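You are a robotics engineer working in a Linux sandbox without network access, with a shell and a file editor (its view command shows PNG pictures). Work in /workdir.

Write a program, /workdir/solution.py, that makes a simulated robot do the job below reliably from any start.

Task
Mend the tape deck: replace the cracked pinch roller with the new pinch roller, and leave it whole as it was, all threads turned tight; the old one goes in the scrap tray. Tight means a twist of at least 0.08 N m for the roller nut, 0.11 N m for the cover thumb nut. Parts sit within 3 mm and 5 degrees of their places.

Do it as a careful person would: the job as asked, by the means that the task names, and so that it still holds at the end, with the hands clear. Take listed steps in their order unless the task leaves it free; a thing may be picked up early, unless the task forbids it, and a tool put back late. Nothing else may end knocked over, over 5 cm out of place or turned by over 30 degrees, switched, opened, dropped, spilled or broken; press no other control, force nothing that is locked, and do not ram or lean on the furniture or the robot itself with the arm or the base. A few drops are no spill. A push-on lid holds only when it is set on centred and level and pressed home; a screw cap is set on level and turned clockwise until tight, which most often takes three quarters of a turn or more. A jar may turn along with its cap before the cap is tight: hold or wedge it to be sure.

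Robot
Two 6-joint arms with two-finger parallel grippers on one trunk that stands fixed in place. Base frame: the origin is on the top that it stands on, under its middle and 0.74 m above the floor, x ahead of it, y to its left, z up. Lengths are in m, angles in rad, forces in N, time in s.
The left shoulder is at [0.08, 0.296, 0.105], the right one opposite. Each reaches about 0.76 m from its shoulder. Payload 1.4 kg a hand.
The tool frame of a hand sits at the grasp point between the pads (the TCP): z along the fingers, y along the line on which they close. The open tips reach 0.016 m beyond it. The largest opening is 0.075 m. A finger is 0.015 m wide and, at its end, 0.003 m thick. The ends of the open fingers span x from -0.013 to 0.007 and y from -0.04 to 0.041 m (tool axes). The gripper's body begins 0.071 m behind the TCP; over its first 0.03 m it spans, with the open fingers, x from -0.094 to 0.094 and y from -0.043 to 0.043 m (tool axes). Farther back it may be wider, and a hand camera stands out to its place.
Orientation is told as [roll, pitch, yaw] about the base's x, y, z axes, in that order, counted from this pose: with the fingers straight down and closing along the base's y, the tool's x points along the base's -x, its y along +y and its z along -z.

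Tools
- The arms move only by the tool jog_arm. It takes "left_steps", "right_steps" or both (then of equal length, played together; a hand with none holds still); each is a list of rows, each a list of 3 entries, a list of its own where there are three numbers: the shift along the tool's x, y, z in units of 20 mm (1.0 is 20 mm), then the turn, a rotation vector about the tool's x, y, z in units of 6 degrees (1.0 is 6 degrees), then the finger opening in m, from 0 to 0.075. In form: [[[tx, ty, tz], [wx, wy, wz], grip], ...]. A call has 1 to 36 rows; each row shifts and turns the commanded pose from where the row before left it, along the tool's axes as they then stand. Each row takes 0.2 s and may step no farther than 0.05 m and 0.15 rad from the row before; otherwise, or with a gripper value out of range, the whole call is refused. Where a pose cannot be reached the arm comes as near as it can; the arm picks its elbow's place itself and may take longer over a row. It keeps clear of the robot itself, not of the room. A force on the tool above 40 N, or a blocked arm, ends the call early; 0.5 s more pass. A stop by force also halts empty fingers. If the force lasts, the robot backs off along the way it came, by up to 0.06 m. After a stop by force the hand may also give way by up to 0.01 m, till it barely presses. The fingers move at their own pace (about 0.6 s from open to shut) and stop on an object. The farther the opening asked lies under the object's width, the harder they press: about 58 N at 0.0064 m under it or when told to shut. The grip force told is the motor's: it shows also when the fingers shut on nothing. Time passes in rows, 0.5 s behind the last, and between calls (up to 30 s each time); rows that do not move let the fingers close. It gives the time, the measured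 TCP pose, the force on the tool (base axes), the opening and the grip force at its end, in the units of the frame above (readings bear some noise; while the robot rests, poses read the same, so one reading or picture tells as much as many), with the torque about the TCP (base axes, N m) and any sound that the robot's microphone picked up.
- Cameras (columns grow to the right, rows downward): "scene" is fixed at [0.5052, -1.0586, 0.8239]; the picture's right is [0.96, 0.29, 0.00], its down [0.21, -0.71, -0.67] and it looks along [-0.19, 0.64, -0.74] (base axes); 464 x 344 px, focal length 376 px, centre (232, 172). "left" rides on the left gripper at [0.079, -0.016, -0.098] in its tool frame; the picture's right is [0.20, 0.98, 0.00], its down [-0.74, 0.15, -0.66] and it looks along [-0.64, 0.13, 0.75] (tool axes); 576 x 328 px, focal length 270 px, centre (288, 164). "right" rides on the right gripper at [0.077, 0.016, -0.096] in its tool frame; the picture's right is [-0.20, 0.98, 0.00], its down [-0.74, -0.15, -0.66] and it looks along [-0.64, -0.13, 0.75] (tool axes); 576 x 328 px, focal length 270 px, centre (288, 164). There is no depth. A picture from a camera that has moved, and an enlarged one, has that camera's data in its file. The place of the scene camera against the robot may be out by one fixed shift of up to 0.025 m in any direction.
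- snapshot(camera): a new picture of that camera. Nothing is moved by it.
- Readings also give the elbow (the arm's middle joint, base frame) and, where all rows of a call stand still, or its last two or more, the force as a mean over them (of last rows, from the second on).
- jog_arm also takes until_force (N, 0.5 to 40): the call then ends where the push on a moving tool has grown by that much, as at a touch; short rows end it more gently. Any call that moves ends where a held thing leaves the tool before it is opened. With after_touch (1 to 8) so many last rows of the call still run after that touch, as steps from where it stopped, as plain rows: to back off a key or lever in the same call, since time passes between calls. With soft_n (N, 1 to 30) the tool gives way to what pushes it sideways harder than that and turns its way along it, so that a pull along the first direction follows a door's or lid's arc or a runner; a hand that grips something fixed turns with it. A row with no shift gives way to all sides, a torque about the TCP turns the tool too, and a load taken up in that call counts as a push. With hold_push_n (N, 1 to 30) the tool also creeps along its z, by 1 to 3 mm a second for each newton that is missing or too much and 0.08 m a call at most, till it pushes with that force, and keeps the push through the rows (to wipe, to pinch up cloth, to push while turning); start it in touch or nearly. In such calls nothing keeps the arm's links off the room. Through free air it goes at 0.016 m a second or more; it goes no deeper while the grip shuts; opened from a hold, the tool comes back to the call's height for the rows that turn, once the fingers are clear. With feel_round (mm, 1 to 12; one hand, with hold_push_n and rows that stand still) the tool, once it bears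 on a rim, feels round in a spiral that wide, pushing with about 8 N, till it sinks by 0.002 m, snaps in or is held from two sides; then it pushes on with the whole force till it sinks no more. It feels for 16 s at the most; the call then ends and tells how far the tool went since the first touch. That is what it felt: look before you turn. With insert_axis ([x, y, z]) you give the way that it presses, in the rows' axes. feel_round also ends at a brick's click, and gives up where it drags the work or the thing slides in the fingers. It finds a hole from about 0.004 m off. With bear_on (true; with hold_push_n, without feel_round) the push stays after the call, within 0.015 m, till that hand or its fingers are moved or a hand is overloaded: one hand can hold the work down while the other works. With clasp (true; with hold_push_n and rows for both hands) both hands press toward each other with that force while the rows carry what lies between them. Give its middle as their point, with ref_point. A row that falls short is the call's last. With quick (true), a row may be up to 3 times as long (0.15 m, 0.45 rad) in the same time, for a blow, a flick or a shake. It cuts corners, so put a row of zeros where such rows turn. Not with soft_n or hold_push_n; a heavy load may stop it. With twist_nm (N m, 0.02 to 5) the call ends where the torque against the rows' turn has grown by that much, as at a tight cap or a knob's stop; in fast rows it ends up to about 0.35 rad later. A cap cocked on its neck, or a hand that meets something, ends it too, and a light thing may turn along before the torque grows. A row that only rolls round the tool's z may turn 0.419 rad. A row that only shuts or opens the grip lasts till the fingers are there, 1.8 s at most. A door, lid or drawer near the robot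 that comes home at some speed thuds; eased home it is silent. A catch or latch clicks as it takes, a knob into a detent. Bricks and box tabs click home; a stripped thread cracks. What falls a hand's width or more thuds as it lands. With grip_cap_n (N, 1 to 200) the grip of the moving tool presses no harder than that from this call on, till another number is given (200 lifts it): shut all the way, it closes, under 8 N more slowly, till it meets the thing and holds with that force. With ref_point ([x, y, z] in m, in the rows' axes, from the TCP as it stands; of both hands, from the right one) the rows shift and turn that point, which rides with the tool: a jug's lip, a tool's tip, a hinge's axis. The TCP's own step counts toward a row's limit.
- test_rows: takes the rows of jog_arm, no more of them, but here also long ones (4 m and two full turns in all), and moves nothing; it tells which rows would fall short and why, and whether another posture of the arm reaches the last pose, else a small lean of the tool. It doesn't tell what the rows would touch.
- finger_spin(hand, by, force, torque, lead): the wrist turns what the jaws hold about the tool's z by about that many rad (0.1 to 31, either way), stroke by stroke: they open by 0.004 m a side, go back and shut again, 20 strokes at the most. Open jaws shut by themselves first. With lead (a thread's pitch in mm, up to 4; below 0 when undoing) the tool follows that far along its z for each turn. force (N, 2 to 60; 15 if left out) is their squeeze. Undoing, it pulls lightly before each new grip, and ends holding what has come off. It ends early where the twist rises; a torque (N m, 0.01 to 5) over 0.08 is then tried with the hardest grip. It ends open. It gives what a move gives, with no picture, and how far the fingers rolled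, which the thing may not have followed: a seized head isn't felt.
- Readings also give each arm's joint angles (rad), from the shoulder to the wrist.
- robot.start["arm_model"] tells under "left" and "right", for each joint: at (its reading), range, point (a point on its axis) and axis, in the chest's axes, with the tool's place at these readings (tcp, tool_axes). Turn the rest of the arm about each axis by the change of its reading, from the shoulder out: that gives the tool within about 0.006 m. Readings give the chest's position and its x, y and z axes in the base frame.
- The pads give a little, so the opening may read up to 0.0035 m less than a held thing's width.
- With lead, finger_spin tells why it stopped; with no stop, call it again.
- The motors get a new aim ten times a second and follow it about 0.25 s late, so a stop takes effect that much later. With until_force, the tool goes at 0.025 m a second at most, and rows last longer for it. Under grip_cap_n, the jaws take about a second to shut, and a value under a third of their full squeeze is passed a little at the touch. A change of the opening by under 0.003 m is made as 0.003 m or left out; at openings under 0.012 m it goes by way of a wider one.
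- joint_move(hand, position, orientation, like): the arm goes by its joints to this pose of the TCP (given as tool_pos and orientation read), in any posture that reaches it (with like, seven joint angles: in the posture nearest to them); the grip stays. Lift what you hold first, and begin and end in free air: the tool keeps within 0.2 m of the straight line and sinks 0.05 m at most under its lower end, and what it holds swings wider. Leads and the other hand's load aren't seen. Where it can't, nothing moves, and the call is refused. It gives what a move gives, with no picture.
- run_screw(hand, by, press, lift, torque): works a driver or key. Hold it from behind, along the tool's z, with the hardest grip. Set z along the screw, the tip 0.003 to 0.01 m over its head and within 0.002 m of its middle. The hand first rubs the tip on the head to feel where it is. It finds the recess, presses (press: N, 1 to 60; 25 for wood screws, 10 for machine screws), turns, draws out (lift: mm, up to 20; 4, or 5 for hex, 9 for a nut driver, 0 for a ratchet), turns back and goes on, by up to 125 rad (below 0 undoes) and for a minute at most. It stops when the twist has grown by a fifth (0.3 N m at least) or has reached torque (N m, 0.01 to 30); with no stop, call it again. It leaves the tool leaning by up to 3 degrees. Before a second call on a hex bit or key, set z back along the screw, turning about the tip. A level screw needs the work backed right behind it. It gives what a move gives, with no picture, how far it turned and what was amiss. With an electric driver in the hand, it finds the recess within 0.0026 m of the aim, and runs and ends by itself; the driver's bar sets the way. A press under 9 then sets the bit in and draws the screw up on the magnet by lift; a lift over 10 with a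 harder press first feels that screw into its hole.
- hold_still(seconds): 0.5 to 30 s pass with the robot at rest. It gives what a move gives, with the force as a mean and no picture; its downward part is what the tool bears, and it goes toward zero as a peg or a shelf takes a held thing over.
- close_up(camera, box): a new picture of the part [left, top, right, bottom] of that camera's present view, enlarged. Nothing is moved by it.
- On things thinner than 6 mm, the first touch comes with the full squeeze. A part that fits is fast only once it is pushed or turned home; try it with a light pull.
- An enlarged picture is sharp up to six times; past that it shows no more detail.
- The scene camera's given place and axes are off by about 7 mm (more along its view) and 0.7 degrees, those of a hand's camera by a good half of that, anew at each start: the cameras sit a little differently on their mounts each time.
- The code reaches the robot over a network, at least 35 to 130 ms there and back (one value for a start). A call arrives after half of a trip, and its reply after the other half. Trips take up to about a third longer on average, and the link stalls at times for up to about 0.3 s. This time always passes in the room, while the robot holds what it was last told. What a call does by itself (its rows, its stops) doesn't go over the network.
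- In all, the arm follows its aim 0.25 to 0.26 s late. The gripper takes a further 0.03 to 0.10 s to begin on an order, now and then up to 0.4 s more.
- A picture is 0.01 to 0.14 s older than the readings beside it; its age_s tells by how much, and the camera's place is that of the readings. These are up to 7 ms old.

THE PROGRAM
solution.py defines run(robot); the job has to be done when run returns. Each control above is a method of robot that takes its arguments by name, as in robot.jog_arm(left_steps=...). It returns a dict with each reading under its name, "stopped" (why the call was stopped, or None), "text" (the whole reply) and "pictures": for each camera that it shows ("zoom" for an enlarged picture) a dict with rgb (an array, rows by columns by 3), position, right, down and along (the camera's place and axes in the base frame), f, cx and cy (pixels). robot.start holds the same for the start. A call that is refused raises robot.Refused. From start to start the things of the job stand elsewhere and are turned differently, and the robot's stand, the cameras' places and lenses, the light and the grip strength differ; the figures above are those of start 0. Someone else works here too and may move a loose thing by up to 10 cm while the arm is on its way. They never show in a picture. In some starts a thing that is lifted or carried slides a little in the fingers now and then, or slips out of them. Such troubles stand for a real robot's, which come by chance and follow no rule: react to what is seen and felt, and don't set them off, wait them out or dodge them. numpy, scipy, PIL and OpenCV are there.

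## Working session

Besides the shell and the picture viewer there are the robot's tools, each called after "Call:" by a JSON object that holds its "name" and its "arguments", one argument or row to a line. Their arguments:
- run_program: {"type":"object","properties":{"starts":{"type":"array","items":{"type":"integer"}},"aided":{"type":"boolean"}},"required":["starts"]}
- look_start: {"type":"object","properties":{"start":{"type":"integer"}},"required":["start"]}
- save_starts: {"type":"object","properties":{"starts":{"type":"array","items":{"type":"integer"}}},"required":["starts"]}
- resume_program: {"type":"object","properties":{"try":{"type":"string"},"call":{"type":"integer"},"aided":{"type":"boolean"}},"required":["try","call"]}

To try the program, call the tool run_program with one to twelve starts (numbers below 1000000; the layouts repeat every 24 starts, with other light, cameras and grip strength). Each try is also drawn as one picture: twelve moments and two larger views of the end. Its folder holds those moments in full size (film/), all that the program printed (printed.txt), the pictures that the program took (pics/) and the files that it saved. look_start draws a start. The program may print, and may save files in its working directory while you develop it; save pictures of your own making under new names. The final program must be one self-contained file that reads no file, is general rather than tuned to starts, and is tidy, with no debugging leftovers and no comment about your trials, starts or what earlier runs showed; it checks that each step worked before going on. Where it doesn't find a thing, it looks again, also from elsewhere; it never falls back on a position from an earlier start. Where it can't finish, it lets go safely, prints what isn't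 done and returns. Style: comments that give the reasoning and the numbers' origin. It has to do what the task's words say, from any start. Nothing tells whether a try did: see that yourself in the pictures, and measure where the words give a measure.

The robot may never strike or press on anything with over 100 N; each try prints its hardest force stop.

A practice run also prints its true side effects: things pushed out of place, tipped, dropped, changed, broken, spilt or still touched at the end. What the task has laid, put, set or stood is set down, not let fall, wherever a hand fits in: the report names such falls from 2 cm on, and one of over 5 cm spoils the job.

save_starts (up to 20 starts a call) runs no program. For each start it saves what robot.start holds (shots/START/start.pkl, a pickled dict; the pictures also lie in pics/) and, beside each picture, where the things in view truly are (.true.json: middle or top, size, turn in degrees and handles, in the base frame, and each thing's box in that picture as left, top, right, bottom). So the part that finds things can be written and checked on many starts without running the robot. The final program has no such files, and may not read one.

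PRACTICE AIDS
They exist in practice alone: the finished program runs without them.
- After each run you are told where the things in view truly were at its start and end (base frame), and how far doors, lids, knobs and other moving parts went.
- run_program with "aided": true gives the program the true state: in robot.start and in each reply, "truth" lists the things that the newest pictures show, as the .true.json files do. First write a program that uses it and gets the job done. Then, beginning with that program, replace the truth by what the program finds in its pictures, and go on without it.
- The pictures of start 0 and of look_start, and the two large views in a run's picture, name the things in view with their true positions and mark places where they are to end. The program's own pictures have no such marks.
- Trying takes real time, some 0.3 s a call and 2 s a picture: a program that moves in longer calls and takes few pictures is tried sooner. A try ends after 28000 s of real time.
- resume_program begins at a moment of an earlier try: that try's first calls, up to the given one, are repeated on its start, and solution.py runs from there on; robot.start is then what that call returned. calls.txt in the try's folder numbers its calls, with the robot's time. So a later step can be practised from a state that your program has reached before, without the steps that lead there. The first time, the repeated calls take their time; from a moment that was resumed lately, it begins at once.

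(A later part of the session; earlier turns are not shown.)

Call:
{"name": "run_program", "arguments": {
  "starts": [295,296,297,298,299,300,301,302,303,305,332,355],
  "aided": false
}}

```text
start 295: the program ran to its end; ended at 1286 s after 778 calls; force stops 0; side effects: none; picture: runs/049_start295/film.png
truly, at the start (base frame, m): new pinch roller middle [0.212, -0.037, 0.007], turned 164.0 degrees; head cover middle [0.297, -0.382, 0.09], turned -46.0 degrees; cover thumb nut middle [0.248, -0.332, 0.116], turned -46.0 degrees; cover thumb nut middle [0.346, -0.432, 0.117], turned 37.0 degrees; deck scrap top [0.633, -0.484, 0.004], turned -83.0 degrees; tape deck middle [0.36, -0.321, 0.062], turned -46.0 degrees
truly, at the end (base frame, m): head cover middle [0.295, -0.382, 0.089], turned -46.0 degrees; cover thumb nut middle [0.248, -0.332, 0.116], turned 104.0 degrees; cover thumb nut middle [0.346, -0.432, 0.116], turned -26.0 degrees; cracked pinch roller middle [0.628, -0.488, 0.011], turned 136.0 degrees; deck scrap top [0.631, -0.483, 0.004], turned -85.0 degrees; tape deck middle [0.36, -0.321, 0.062], turned -46.0 degrees; scrap tray middle [0.631, -0.483, 0.013], turned -85.0 degrees; leaflet middle [0.595, -0.113, 0.133], turned -37.0 degrees
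The pinch roller is replaced, and all three nuts are tight.

start 296: the program ran to its end; ended at 1249 s after 729 calls; force stops 0; side effects: none; picture: runs/049_start296/film.png
truly, at the start (base frame, m): new pinch roller middle [0.129, -0.156, 0.007], turned -18.0 degrees; head cover middle [0.298, -0.38, 0.089], turned -45.0 degrees; cover thumb nut middle [0.249, -0.331, 0.116], turned -45.0 degrees; cover thumb nut middle [0.348, -0.43, 0.116], turned -75.0 degrees; deck scrap top [0.465, -0.633, 0.004], turned -22.0 degrees; tape deck middle [0.361, -0.318, 0.062], turned -45.0 degrees; scrap tray middle [0.465, -0.633, 0.013], turned -22.0 degrees
truly, at the end (base frame, m): head cover middle [0.299, -0.381, 0.089], turned -45.0 degrees; cover thumb nut middle [0.249, -0.331, 0.116], turned 175.0 degrees; cover thumb nut middle [0.348, -0.43, 0.116], turned 155.0 degrees; cracked pinch roller middle [0.462, -0.63, 0.011], turned -19.0 degrees; deck scrap top [0.465, -0.633, 0.004], turned -22.0 degrees; tape deck middle [0.361, -0.318, 0.062], turned -45.0 degrees; scrap tray middle [0.465, -0.633, 0.013], turned -22.0 degrees; leaflet middle [0.587, -0.147, 0.133], turned -40.0 degrees
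The pinch roller is replaced, and all three nuts are tight.

start 297: the program ran to its end; ended at 1239 s after 722 calls; force stops 0; side effects: none; picture: runs/049_start297/film.png
truly, at the start (base frame, m): new pinch roller middle [0.243, -0.057, 0.007], turned 58.0 degrees; head cover middle [0.298, -0.381, 0.09], turned -45.0 degrees; cover thumb nut middle [0.249, -0.331, 0.116], turned -45.0 degrees; cover thumb nut middle [0.348, -0.43, 0.117], turned 85.0 degrees; deck scrap top [0.585, -0.599, 0.004], turned -35.0 degrees; tape deck middle [0.361, -0.318, 0.062], turned -45.0 degrees; scrap tray middle [0.585, -0.599, 0.013], turned -35.0 degrees
truly, at the end (base frame, m): head cover middle [0.298, -0.38, 0.089], turned -46.0 degrees; cover thumb nut middle [0.249, -0.331, 0.116], turned 174.0 degrees; cover thumb nut middle [0.348, -0.43, 0.116], turned 125.0 degrees; cracked pinch roller middle [0.58, -0.597, 0.011], turned -7.0 degrees; deck scrap top [0.584, -0.601, 0.004], turned -35.0 degrees; tape deck middle [0.361, -0.318, 0.062], turned -45.0 degrees; scrap tray middle [0.584, -0.601, 0.013], turned -35.0 degrees; leaflet middle [0.657, -0.193, 0.133], turned -50.0 degrees
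The pinch roller is replaced, and all three nuts are tight.

start 298: the program ran to its end; ended at 1364 s after 842 calls; force stops 0; side effects: none; picture: runs/049_start298/film.png
truly, at the start (base frame, m): new pinch roller middle [0.132, -0.087, 0.007], turned 5.0 degrees; head cover middle [0.298, -0.38, 0.09], turned -45.0 degrees; cover thumb nut middle [0.249, -0.331, 0.116], turned -45.0 degrees; cover thumb nut middle [0.348, -0.43, 0.116], turned -64.0 degrees; deck scrap top [0.567, -0.568, 0.004], turned -22.0 degrees; tape deck middle [0.361, -0.318, 0.062], turned -45.0 degrees; leaflet middle [0.521, -0.026, 0.133], turned -46.0 degrees; scrap tray middle [0.567, -0.568, 0.013], turned -22.0 degrees
truly, at the end (base frame, m): head cover middle [0.297, -0.38, 0.089], turned -45.0 degrees; cover thumb nut middle [0.249, -0.331, 0.116], turned 176.0 degrees; cover thumb nut middle [0.348, -0.43, 0.116], turned -128.0 degrees; cracked pinch roller middle [0.565, -0.568, 0.011], turned -5.0 degrees; deck scrap top [0.567, -0.568, 0.004], turned -22.0 degrees; tape deck middle [0.361, -0.318, 0.062], turned -45.0 degrees; scrap tray middle [0.567, -0.568, 0.013], turned -22.0 degrees; leaflet middle [0.521, -0.026, 0.133], turned -46.0 degrees
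The pinch roller is replaced, and all three nuts are tight.

start 299: the program ran to its end; ended at 1377 s after 808 calls; force stops 0; side effects: none; picture: runs/049_start299/film.png
truly, at the start (base frame, m): head cover middle [0.298, -0.381, 0.09], turned -45.0 degrees; cover thumb nut middle [0.249, -0.332, 0.116], turned -45.0 degrees; cover thumb nut middle [0.347, -0.431, 0.117], turned -34.0 degrees; deck scrap top [0.428, -0.657, 0.004], turned -45.0 degrees; tape deck middle [0.36, -0.319, 0.062], turned -45.0 degrees; scrap tray middle [0.428, -0.657, 0.013], turned -45.0 degrees; leaflet middle [0.521, -0.035, 0.133], turned -54.0 degrees
truly, at the end (base frame, m): head cover middle [0.297, -0.381, 0.089], turned -45.0 degrees; cover thumb nut middle [0.249, -0.332, 0.116], turned 170.0 degrees; cover thumb nut middle [0.347, -0.431, 0.116], turned 119.0 degrees; cracked pinch roller middle [0.423, -0.651, 0.011], turned -26.0 degrees; deck scrap top [0.428, -0.657, 0.004], turned -45.0 degrees; tape deck middle [0.36, -0.319, 0.062], turned -45.0 degrees; scrap tray middle [0.428, -0.657, 0.013], turned -45.0 degrees; leaflet middle [0.521, -0.035, 0.133], turned -54.0 degrees
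The pinch roller is replaced, and all three nuts are tight.

start 300: the program ran to its end; ended at 1315 s after 768 calls; force stops 0; side effects: none; picture: runs/049_start300/film.png
truly, at the start (base frame, m): new pinch roller middle [0.211, -0.079, 0.007], turned 97.0 degrees; head cover middle [0.298, -0.38, 0.09], turned -45.0 degrees; cover thumb nut middle [0.249, -0.331, 0.116], turned -45.0 degrees; cover thumb nut middle [0.348, -0.43, 0.116], turned -45.0 degrees; deck scrap top [0.606, -0.496, 0.004], turned -71.0 degrees; tape deck middle [0.361, -0.318, 0.062], turned -45.0 degrees; leaflet middle [0.546, -0.067, 0.133], turned -41.0 degrees; scrap tray middle [0.606, -0.496, 0.013], turned -71.0 degrees
truly, at the end (base frame, m): head cover middle [0.299, -0.382, 0.089], turned -45.0 degrees; cover thumb nut middle [0.348, -0.43, 0.116], turned -168.0 degrees; cracked pinch roller middle [0.598, -0.498, 0.011], turned 135.0 degrees; deck scrap top [0.602, -0.492, 0.004], turned -72.0 degrees; tape deck middle [0.361, -0.318, 0.062], turned -45.0 degrees; scrap tray middle [0.602, -0.492, 0.013], turned -72.0 degrees; leaflet middle [0.546, -0.067, 0.133], turned -41.0 degrees
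The pinch roller is replaced, and all three nuts are tight.

start 301: the program ran to its end; ended at 1247 s after 714 calls; force stops 0; side effects: none; picture: runs/049_start301/film.png
truly, at the start (base frame, m): new pinch roller middle [0.134, -0.084, 0.007], turned -8.0 degrees; head cover middle [0.298, -0.38, 0.09], turned -45.0 degrees; cover thumb nut middle [0.249, -0.331, 0.116], turned -45.0 degrees; cover thumb nut middle [0.348, -0.43, 0.116], turned -45.0 degrees; deck scrap top [0.461, -0.642, 0.004], turned -78.0 degrees; tape deck middle [0.361, -0.318, 0.062], turned -45.0 degrees; scrap tray middle [0.461, -0.642, 0.013], turned -78.0 degrees; leaflet middle [0.551, -0.041, 0.133], turned -38.0 degrees
truly, at the end (base frame, m): head cover middle [0.297, -0.38, 0.089], turned -45.0 degrees; cover thumb nut middle [0.249, -0.331, 0.116], turned 153.0 degrees; cover thumb nut middle [0.348, -0.43, 0.116], turned 159.0 degrees; cracked pinch roller middle [0.46, -0.64, 0.011], turned -19.0 degrees; deck scrap top [0.461, -0.642, 0.004], turned -78.0 degrees; tape deck middle [0.361, -0.318, 0.062], turned -45.0 degrees; scrap tray middle [0.461, -0.642, 0.013], turned -78.0 degrees; leaflet middle [0.551, -0.041, 0.133], turned -38.0 degrees
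The pinch roller is replaced, and all three nuts are tight.

start 302: the program ran to its end; ended at 1258 s after 704 calls; force stops 0; side effects: none; picture: runs/049_start302/film.png
truly, at the start (base frame, m): new pinch roller middle [0.122, -0.165, 0.007], turned 150.0 degrees; head cover middle [0.298, -0.38, 0.09], turned -45.0 degrees; cover thumb nut middle [0.249, -0.331, 0.116], turned -45.0 degrees; cover thumb nut middle [0.348, -0.43, 0.116], turned -63.0 degrees; deck scrap top [0.521, -0.566, 0.004], turned -29.0 degrees; tape deck middle [0.361, -0.318, 0.062], turned -45.0 degrees; scrap tray middle [0.521, -0.566, 0.013], turned -29.0 degrees; leaflet middle [0.527, -0.09, 0.133], turned -40.0 degrees
truly, at the end (base frame, m): head cover middle [0.297, -0.381, 0.089], turned -45.0 degrees; cover thumb nut middle [0.249, -0.331, 0.116], turned 174.0 degrees; cover thumb nut middle [0.348, -0.43, 0.116], turned 164.0 degrees; cracked pinch roller middle [0.515, -0.556, 0.011], turned -8.0 degrees; deck scrap top [0.521, -0.566, 0.004], turned -29.0 degrees; tape deck middle [0.361, -0.318, 0.062], turned -45.0 degrees; scrap tray middle [0.521, -0.566, 0.013], turned -29.0 degrees; leaflet middle [0.527, -0.09, 0.133], turned -40.0 degrees
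The pinch roller is replaced, and all three nuts are tight.

start 303: the program ran to its end; ended at 1369 s after 875 calls; force stops 0; side effects: none; picture: runs/049_start303/film.png
truly, at the start (base frame, m): new pinch roller middle [0.087, -0.086, 0.007], turned 1.0 degrees; head cover middle [0.298, -0.38, 0.09], turned -45.0 degrees; cover thumb nut middle [0.249, -0.331, 0.116], turned -45.0 degrees; cover thumb nut middle [0.348, -0.43, 0.116], turned -65.0 degrees; deck scrap top [0.502, -0.628, 0.004], turned -48.0 degrees; tape deck middle [0.361, -0.318, 0.062], turned -45.0 degrees; scrap tray middle [0.502, -0.628, 0.013], turned -48.0 degrees
truly, at the end (base frame, m): head cover middle [0.297, -0.38, 0.089], turned -45.0 degrees; cover thumb nut middle [0.249, -0.331, 0.116], turned 177.0 degrees; cover thumb nut middle [0.348, -0.43, 0.116], turned -23.0 degrees; cracked pinch roller middle [0.495, -0.634, 0.011], turned 121.0 degrees; deck scrap top [0.502, -0.628, 0.004], turned -48.0 degrees; tape deck middle [0.361, -0.318, 0.062], turned -45.0 degrees; scrap tray middle [0.502, -0.628, 0.013], turned -48.0 degrees; leaflet middle [0.587, -0.135, 0.133], turned -41.0 degrees
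The pinch roller is replaced, and all three nuts are tight.

start 305: the program ran to its end; ended at 1210 s after 738 calls; force stops 0; side effects: none; picture: runs/049_start305/film.png
truly, at the start (base frame, m): new pinch roller middle [0.184, 0.003, 0.007], turned -31.0 degrees; head cover middle [0.298, -0.38, 0.09], turned -45.0 degrees; cover thumb nut middle [0.249, -0.331, 0.116], turned -45.0 degrees; cover thumb nut middle [0.348, -0.43, 0.117], turned 16.0 degrees; deck scrap top [0.584, -0.585, 0.004], turned -41.0 degrees; tape deck middle [0.361, -0.318, 0.062], turned -45.0 degrees; scrap tray middle [0.584, -0.585, 0.013], turned -41.0 degrees
truly, at the end (base frame, m): head cover middle [0.297, -0.38, 0.089], turned -45.0 degrees; cover thumb nut middle [0.249, -0.331, 0.116], turned 173.0 degrees; cover thumb nut middle [0.348, -0.43, 0.116], turned -133.0 degrees; cracked pinch roller middle [0.586, -0.585, 0.011], turned -4.0 degrees; deck scrap top [0.584, -0.587, 0.004], turned -41.0 degrees; tape deck middle [0.361, -0.318, 0.062], turned -45.0 degrees; scrap tray middle [0.584, -0.587, 0.013], turned -41.0 degrees; leaflet middle [0.652, -0.151, 0.133], turned -44.0 degrees
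The pinch roller is replaced, and all three nuts are tight.

start 332: the program ran to its end; ended at 1333 s after 803 calls; force stops 0; side effects: none; picture: runs/049_start332/film.png
truly, at the start (base frame, m): new pinch roller middle [0.063, -0.047, 0.007], turned -149.0 degrees; head cover middle [0.298, -0.38, 0.09], turned -45.0 degrees; cover thumb nut middle [0.249, -0.331, 0.116], turned -45.0 degrees; cover thumb nut middle [0.348, -0.43, 0.116], turned -65.0 degrees; deck scrap top [0.631, -0.566, 0.004], turned -55.0 degrees; tape deck middle [0.361, -0.318, 0.062], turned -45.0 degrees
truly, at the end (base frame, m): head cover middle [0.299, -0.382, 0.089], turned -45.0 degrees; cover thumb nut middle [0.348, -0.43, 0.116], turned 43.0 degrees; cracked pinch roller middle [0.63, -0.568, 0.011], turned 1.0 degrees; deck scrap top [0.631, -0.569, 0.004], turned -55.0 degrees; tape deck middle [0.361, -0.318, 0.062], turned -45.0 degrees; scrap tray middle [0.631, -0.569, 0.013], turned -55.0 degrees; leaflet middle [0.6, -0.128, 0.133], turned -59.0 degrees
The pinch roller is replaced, and all three nuts are tight.

start 355: the program ran to its end; ended at 1301 s after 764 calls; force stops 0; side effects: none; picture: runs/049_start355/film.png
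truly, at the start (base frame, m): new pinch roller middle [0.139, -0.214, 0.007], turned 49.0 degrees; head cover middle [0.297, -0.382, 0.09], turned -46.0 degrees; cover thumb nut middle [0.248, -0.332, 0.116], turned -46.0 degrees; cover thumb nut middle [0.346, -0.432, 0.117], turned 1.0 degrees; deck scrap top [0.525, -0.553, 0.004], turned -6.0 degrees; tape deck middle [0.36, -0.321, 0.062], turned -46.0 degrees; scrap tray middle [0.525, -0.553, 0.013], turned -6.0 degrees; leaflet middle [0.501, -0.07, 0.133], turned -43.0 degrees
truly, at the end (base frame, m): head cover middle [0.296, -0.382, 0.089], turned -46.0 degrees; cover thumb nut middle [0.346, -0.432, 0.116], turned -123.0 degrees; cracked pinch roller middle [0.518, -0.545, 0.011], turned -9.0 degrees; deck scrap top [0.525, -0.553, 0.004], turned -6.0 degrees; tape deck middle [0.36, -0.321, 0.062], turned -46.0 degrees; scrap tray middle [0.525, -0.553, 0.013], turned -6.0 degrees; leaflet middle [0.501, -0.07, 0.133], turned -43.0 degrees
The pinch roller is replaced, and all three nuts are tight.
```

```bash
cd /workdir; cmp solution.py tmp/final_049.py && echo same; cat tmp/t43.py; echo ------; cat tmp/t44.py; echo -----; cat tmp/t53.py; echo ----; cat dev/e26.py; grep -n "propped" -B3 -A6 solution.py | head -60
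```

```text
same
"""t43.py run out starts... : per start, the program's own pictures: new roller on, spacer/nut, last roller nut, last left nut, last right nut"""
import sys,glob,json,cv2,numpy as np
T={'spindle':(.310,-.397,.10),'left':(.249,-.331,.122),'right':(.348,-.430,.122)}
rows=[]
for st in sys.argv[3:]:
    hits={k:[] for k in T}
    for f in sorted(glob.glob(f'runs/{sys.argv[1]}_start{st}/pics/*_zoom.json'),key=lambda f:int(f.split('/')[-1].split('_')[0])):
        d=json.load(open(f));d=d.get('camera',d) if isinstance(d.get('camera'),dict) else d
        im=cv2.imread(f[:-4]+'png');h,w=im.shape[:2]
        ray=np.array(d['along'])+np.array(d['right'])*(w/2-d['cx'])/d['f']+np.array(d['down'])*(h/2-d['cy'])/d['f'];ray/=np.linalg.norm(ray)
        m={k:np.linalg.norm(np.cross(np.array(p)-d['position'],ray)) for k,p in T.items()}
        k=min(m,key=m.get)
        if m[k]<.03 and np.linalg.norm(np.array(T[k])-d['position'])<.2: hits[k].append((int(f.split('/')[-1].split('_')[0]),f[:-4]+'png'))
    lastleft=hits['left'][-1][0];firstleft=[a for a,_ in hits['left'] if a>lastleft*.6][0]
    sp=[x for x in hits['spindle'] if x[0]<firstleft]
    picks=[sp[-1],hits['left'][-1],hits['right'][-1]]
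    ims=[]
    for n,f in picks:
        im=cv2.resize((255*(cv2.imread(f)/255)**.7).astype(np.uint8),(300,171),interpolation=cv2.INTER_AREA);cv2.putText(im,f'{st}:{n}',(4,15),0,.5,(0,255,0),1);ims.append(im)
    rows.append(np.hstack(ims))
while len(rows)%2: rows.append(0*rows[0])
cv2.imwrite(sys.argv[2],np.vstack([np.hstack(rows[i:i+2]) for i in range(0,len(rows),2)]))
------
"""t44.py run starts... : where the close-ups point, in order (S spindle, L/R studs, . elsewhere)"""
import sys,glob,json,numpy as np,itertools
T={'S':(.310,-.397,.10),'L':(.249,-.331,.122),'R':(.348,-.430,.122)}
for st in sys.argv[2:]:
    seq=[]
    for f in sorted(glob.glob(f'runs/{sys.argv[1]}_start{st}/pics/*_zoom.json'),key=lambda f:int(f.split('/')[-1].split('_')[0])):
        d=json.load(open(f))
        ray=np.array(d['along'])+np.array(d['right'])*(288-d['cx'])/d['f']+np.array(d['down'])*(164-d['cy'])/d['f'];ray/=np.linalg.norm(ray)
        m={k:np.linalg.norm(np.cross(np.array(p)-d['position'],ray)) for k,p in T.items()}
        k=min(m,key=m.get);seq.append((k if m[k]<.03 else '.',int(f.split('/')[-1].split('_')[0])))
    print(st,' '.join(f'{k}{len(g)}@{g[0][1]}' for k,g in ((k,list(g)) for k,g in itertools.groupby(seq,lambda x:x[0]))))
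-----
"""count close-ups at the roller's berth in each run"""
import sys,glob,json,numpy as np
B=np.array((.2025,-.2987,.078))
for d in sorted(sum((glob.glob(f'runs/{r}_start*') for r in sys.argv[1:]),[])):
    n=0
    for f in glob.glob(d+'/pics/*_zoom.json'):
        c=json.load(open(f))
        ray=np.array(c['along'])+np.array(c['right'])*(288-c['cx'])/c['f']+np.array(c['down'])*(164-c['cy'])/c['f'];ray/=np.linalg.norm(ray)
        n+=np.linalg.norm(np.cross(B-c['position'],ray))<.03
    if n: print(d.split('/')[1],'layout',int(d.split('start')[1])%24,n)
----
def main(robot):
    robot.start=dict(robot.start,pictures=robot.snapshot(camera='right')['pictures'])
    job=fresh(robot);dosteps(job,0,2)
    hand=job.hand;arm=hand.arm
    for nut in (job.left_nut,job.right_nut):
        log('=====',nut.name)
        hand.reach_for(nut);nut.place[:2,3]=nut.home[:2]
        hand.regrip(nut,arm.easy_yaw(nut.home)+50*DEG);hand.close_on(nut,55)
        for k in range(16):
            robot.snapshot(camera='right')
            t=sorted([t for t in truth(robot) if t[1][2]>.09],key=lambda t:np.linalg.norm(np.array(t[1])-apply(arm.deck,nut.home)))[0]
            log('M %.2f'%arm.reading['right_moment'][2],'hand %.1f'%np.degrees(yaw_of(arm.pose())),'nut',t[2],'z',t[1][2])
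            if arm.reading['right_moment'][2]>.36: break
            hand.stroke(nut,-3*DEG)
        arm.set_grip(nut.opening)
    hand.retire()
505-            parts.append(line(*ends, out, int(0.8 * self.height / MM), 0))
506-        return np.vstack(parts)
507-
508:    def lying(self, propped):
509-        """Its poses on a floor: upright, on edge and, where that differs, upside down; also those
510:        in between if it may be propped against something."""
511:        for tilt in np.array([0, 30, 55, 90, 125, 150, 180] if propped else [0, 90, 180]) * DEG:
512-            if tilt < 100 * DEG or self.BOSS:
513-                sine, cosine = np.sin(tilt), np.cos(tilt)
514-                height = (self.width * sine + self.height * abs(cosine) + self.BOSS * MM * cosine) / 2
515-                for yaw in np.linspace(0, 2 * np.pi, max(round(24 * sine), 1), endpoint=False):
516-                    yield level((0, 0, height), yaw) @ frame(axes=turn([0, tilt, 0])) @ frame(-self.middle)
517-
--
549-        """The middle of its label."""
550-        return apply(self.place, (0, 0, 42 * MM))
551-
552:    def lying(self, propped):
553-        """It may come to rest on something, tilted about the middle of its top."""
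554-        for turns in product((0, -15, 15, -30, 30), (0, -7, 7, -14, 14, -21, 21), (0, -4, 4)):
555-            yield frame((0, 0, self.height), turn(np.array(turns) * DEG)) @ frame((0, 0, -self.height))
556-
557-
558-# The scrap tray, 130 by 100 mm: points that are red, and a band round it that is not.
--
1066-    def suspects(self, ring, middle):
1067-        """The likeliest spots in the picture at which a ring lies, however it does. It is sought patch
1068-        by patch, for its look changes across the picture."""
1069:        view, ways, finds = self.view(), list(ring.lying(propped=False)), []
1070-        solids = (DECK_SOLID, *KNOBS, *self.solids(but=ring))
1071-        for height in (*self.storeys(), *self.PERCHES):
1072-            floor = height if height in self.storeys() else DECK_TOP * MM
1073-
1074-            def allowed(points):
1075-                among_heads = np.all(np.abs(points[..., :2]) < [0.08, 0.037], axis=2)
--
1094-    def examine(self, thing, spots):
1095-        """Finds how a fallen thing lies near one of the spots; tells whether it is there."""
1096-        picture = self.enlarge(thing, self.view() @ spots[len(spots) // 2])
1097:        hidden, ways, cell = self.hand_mask(picture), list(thing.lying(propped=True)), 0.005 * thing.radius() ** 0.5
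1098-        finds = [find for spot in spots for find in self.rummage(thing, ways, picture, hidden, spot, 8 * MM, cell)]
1099-        finds.sort(key=lambda find: -find[0])
1100-        fits = [self.fit(thing, self.view(), pose, self.ANYHOW, picture) for _, pose in finds[:12 + 2 * len(spots)]]
1101-        # With so much freedom, a wrong fit finds up to 0.6 of the edges, and more on another ring.
1102-        others = [Solid(corners) for corners in (*KNOBS, *self.solids(but=thing))]
1103-        fits = [fit for fit in fits if fit.share > 0.65 and fit.count > 0.6 * len(thing.face)
```

```bash
cd /workdir; S="295 296 297 298 299 300 301 302 303 305 332 355"; python3 tmp/t43.py 049 tmp/end049.png $S; python3 tmp/t44.py 049 $S; python3 tmp/t53.py 049; for s in $S; do echo -n "$s: "; tail -1 runs/049_start$s/calls.txt; done; ls runs/049_start300/film
```

```text
295 S1@5 L1@24 .2@96 R1@105 .2@164 S1@191 .2@262 S2@271 .2@288 S2@300 .4@317 S5@339 .2@366 S4@379 .2@405 S13@417 .1@529 L14@535 .2@644 R14@654
296 .1@5 L1@28 .2@114 R1@123 .2@191 S1@217 .2@279 S2@288 .2@303 S2@318 .4@337 S3@362 .2@379 S4@392 .2@415 S14@427 .2@557 L13@568 .2@662 R13@675
297 S1@5 L1@24 .2@109 R1@118 .2@181 S1@207 R2@275 S2@284 .2@298 S2@310 .4@329 S4@352 .2@374 S3@387 .2@405 R1@417 S13@420 .2@537 L13@548 .2@655 R14@665
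298 R1@5 L1@26 .2@107 R1@116 .2@185 S1@210 .2@282 S2@291 .2@305 S2@317 .4@336 S4@358 .2@384 S6@398 .2@437 S12@448 .2@565 L12@576 .2@666 R2@676 .4@685 R2@704 S1@712 .3@717 R1@733 S3@745 .1@768 S2@774 R13@786
299 R1@5 L1@27 .2@110 R1@119 .2@193 S1@219 .2@286 S2@295 .2@312 S2@328 .3@345 S2@371 .4@376 S5@397 .2@421 S4@436 .2@460 S12@470 .2@588 L13@599 .2@702 R13@714
300 S1@5 L1@28 .2@120 R1@129 .2@208 S1@234 R2@297 S2@307 .2@321 S2@334 .4@352 S4@371 .2@394 S4@409 R2@434 S15@450 .2@577 L13@589 .2@702 R13@713
301 .1@5 L1@28 .2@106 R1@115 .2@185 S1@212 R2@276 S2@285 .2@305 S2@320 .4@337 S4@362 .2@386 S4@398 R2@426 S13@438 .2@561 L12@573 .2@659 R12@672
302 .1@5 L1@29 .2@104 R1@112 .2@180 S1@207 R2@272 S2@281 .2@297 S2@309 .4@326 S4@348 .2@372 S3@386 R2@404 S13@416 .2@542 L12@553 .2@641 R13@654
303 S1@5 L1@28 .1@110 L1@114 R1@119 .2@187 S1@213 .2@285 S2@294 .2@309 S2@324 .4@342 S2@367 .4@372 S4@390 .2@416 S4@426 .2@453 S13@465 .1@586 L13@591 .2@687 R4@698 .2@711 S3@730 R2@747 S10@757 R14@825
305 .1@5 L1@27 .2@107 R1@116 .2@189 S1@215 .2@282 S2@291 .2@308 S2@321 .4@338 S5@364 .2@392 S4@403 .2@423 S13@435 .2@564 L13@577 .2@671 R14@683
332 R1@5 L1@27 .2@109 R1@118 .2@188 S1@215 .2@281 S2@290 .2@305 S2@318 .8@336 S4@401 .2@422 S4@434 .2@457 S13@467 .2@599 L13@613 .2@707 R14@721
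355 S1@5 L1@27 .2@106 R1@115 .2@184 S1@212 .2@277 S2@286 .2@304 S2@316 .8@336 S4@397 .2@417 S3@429 .2@448 S12@463 .1@587 L14@592 .2@699 R14@711
049_start296 layout 8 2
049_start300 layout 12 9
049_start301 layout 13 9
049_start332 layout 20 4
049_start355 layout 19 4
295: 778 1286.4 s jog_arm
296: 729 1248.6 s jog_arm
297: 722 1238.7 s jog_arm
298: 842 1363.8 s jog_arm
299: 808 1377.3 s jog_arm
300: 768 1314.5 s jog_arm
301: 714 1246.9 s jog_arm
302: 704 1258.4 s jog_arm
303: 875 1369.1 s jog_arm
305: 738 1210.2 s jog_arm
332: 803 1333.1 s jog_arm
355: 764 1300.7 s jog_arm
00_0s.png
01_43s.png
02_84s.png
03_142s.png
04_203s.png
05_318s.png
06_445s.png
07_648s.png
08_765s.png
09_944s.png
10_1107s.png
11_1315s.png
```

View /workdir/tmp/end049.png

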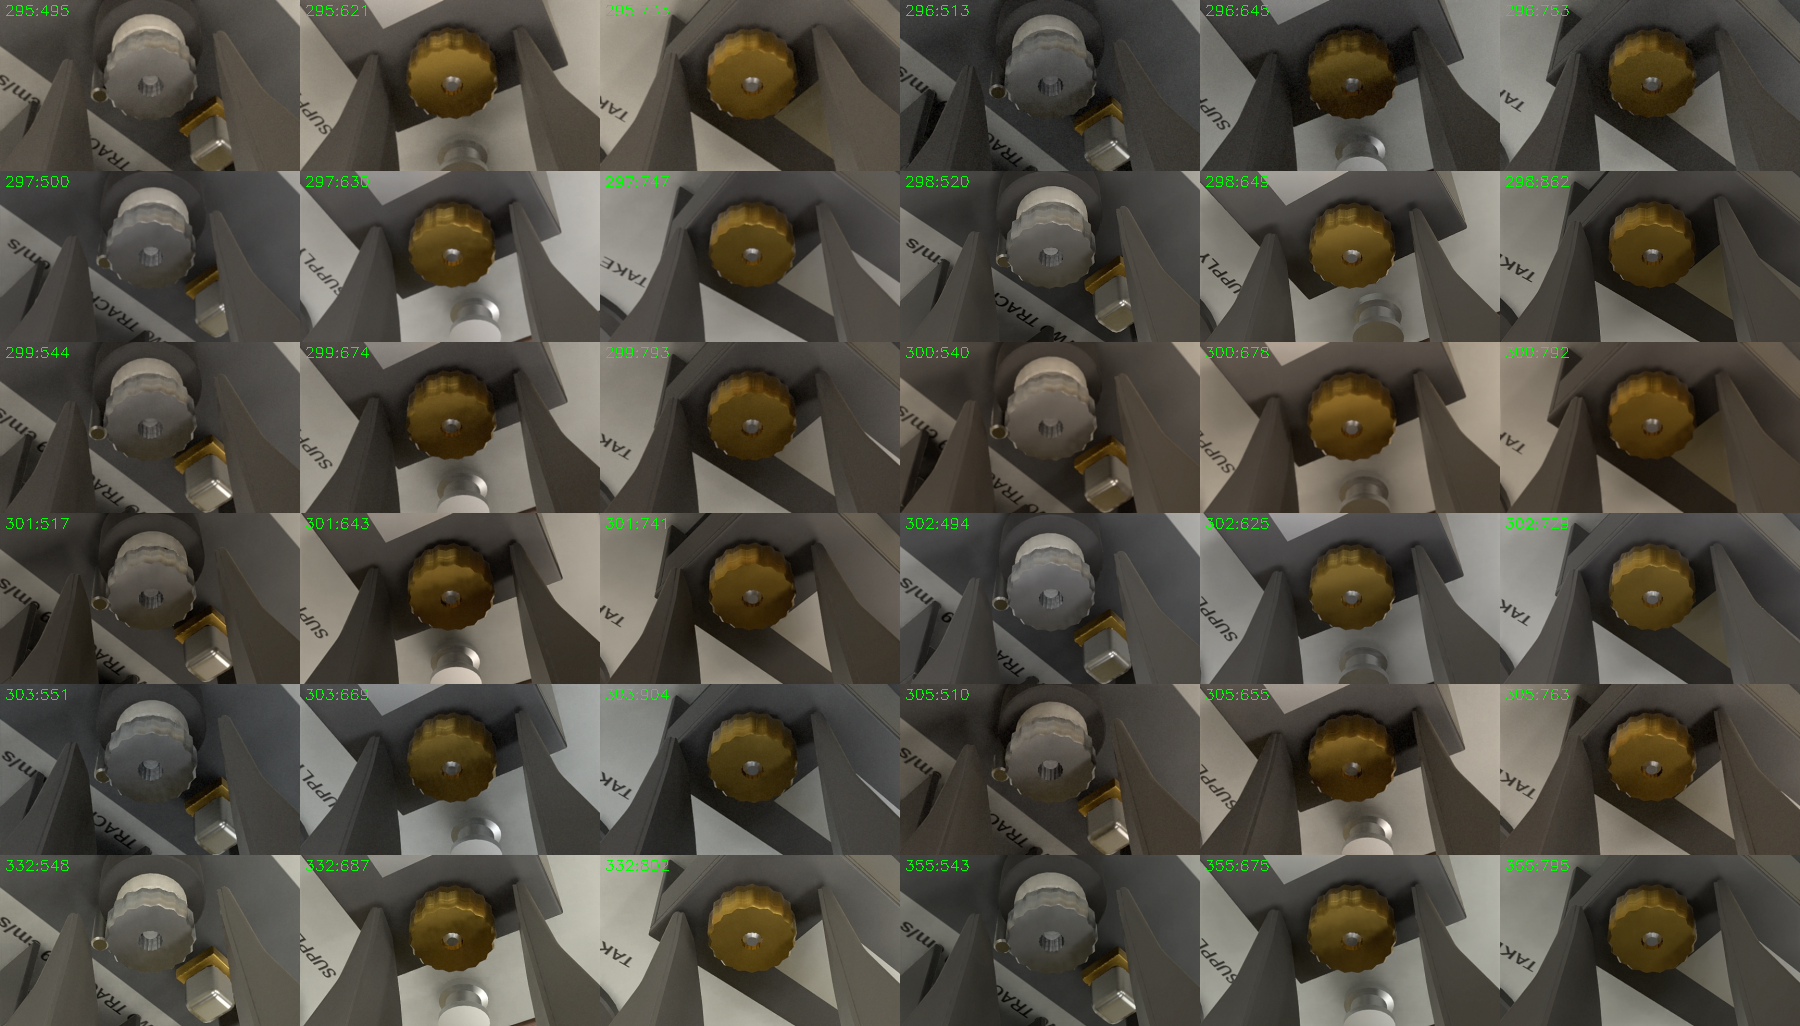

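```bash
cd /workdir; cat tmp/t45.py; python3 tmp/t45.py 049 298 664 792 tmp/s298.png; python3 tmp/t45.py 049 303 686 830 tmp/s303.png; python3 tmp/t45.py 049 299 362 412 tmp/s299.png;  python3 tmp/t45.py 049 303 360 402 tmp/s303b.png
```

```text
"""t45.py run start a b out [kind] : the program's pictures a..b"""
import sys,glob,cv2,numpy as np
num=lambda f:int(f.split('/')[-1].split('_')[0])
kind=sys.argv[6] if len(sys.argv)>6 else ''
fs=[f for f in sorted(glob.glob(f'runs/{sys.argv[1]}_start{sys.argv[2]}/pics/*{kind}.png'),key=num) if int(sys.argv[3])<=num(f)<=int(sys.argv[4])]
ims=[]
for f in fs[:36]:
    im=cv2.resize((255*(cv2.imread(f)/255)**.7).astype(np.uint8),(300,171),interpolation=cv2.INTER_AREA);cv2.putText(im,f.split('/')[-1][:-4],(4,15),0,.5,(0,255,0),1);ims.append(im)
while len(ims)%6: ims.append(0*ims[0])
cv2.imwrite(sys.argv[5],np.vstack([np.hstack(ims[i:i+6]) for i in range(0,len(ims),6)]));print(len(fs))
52
57
18
17
```

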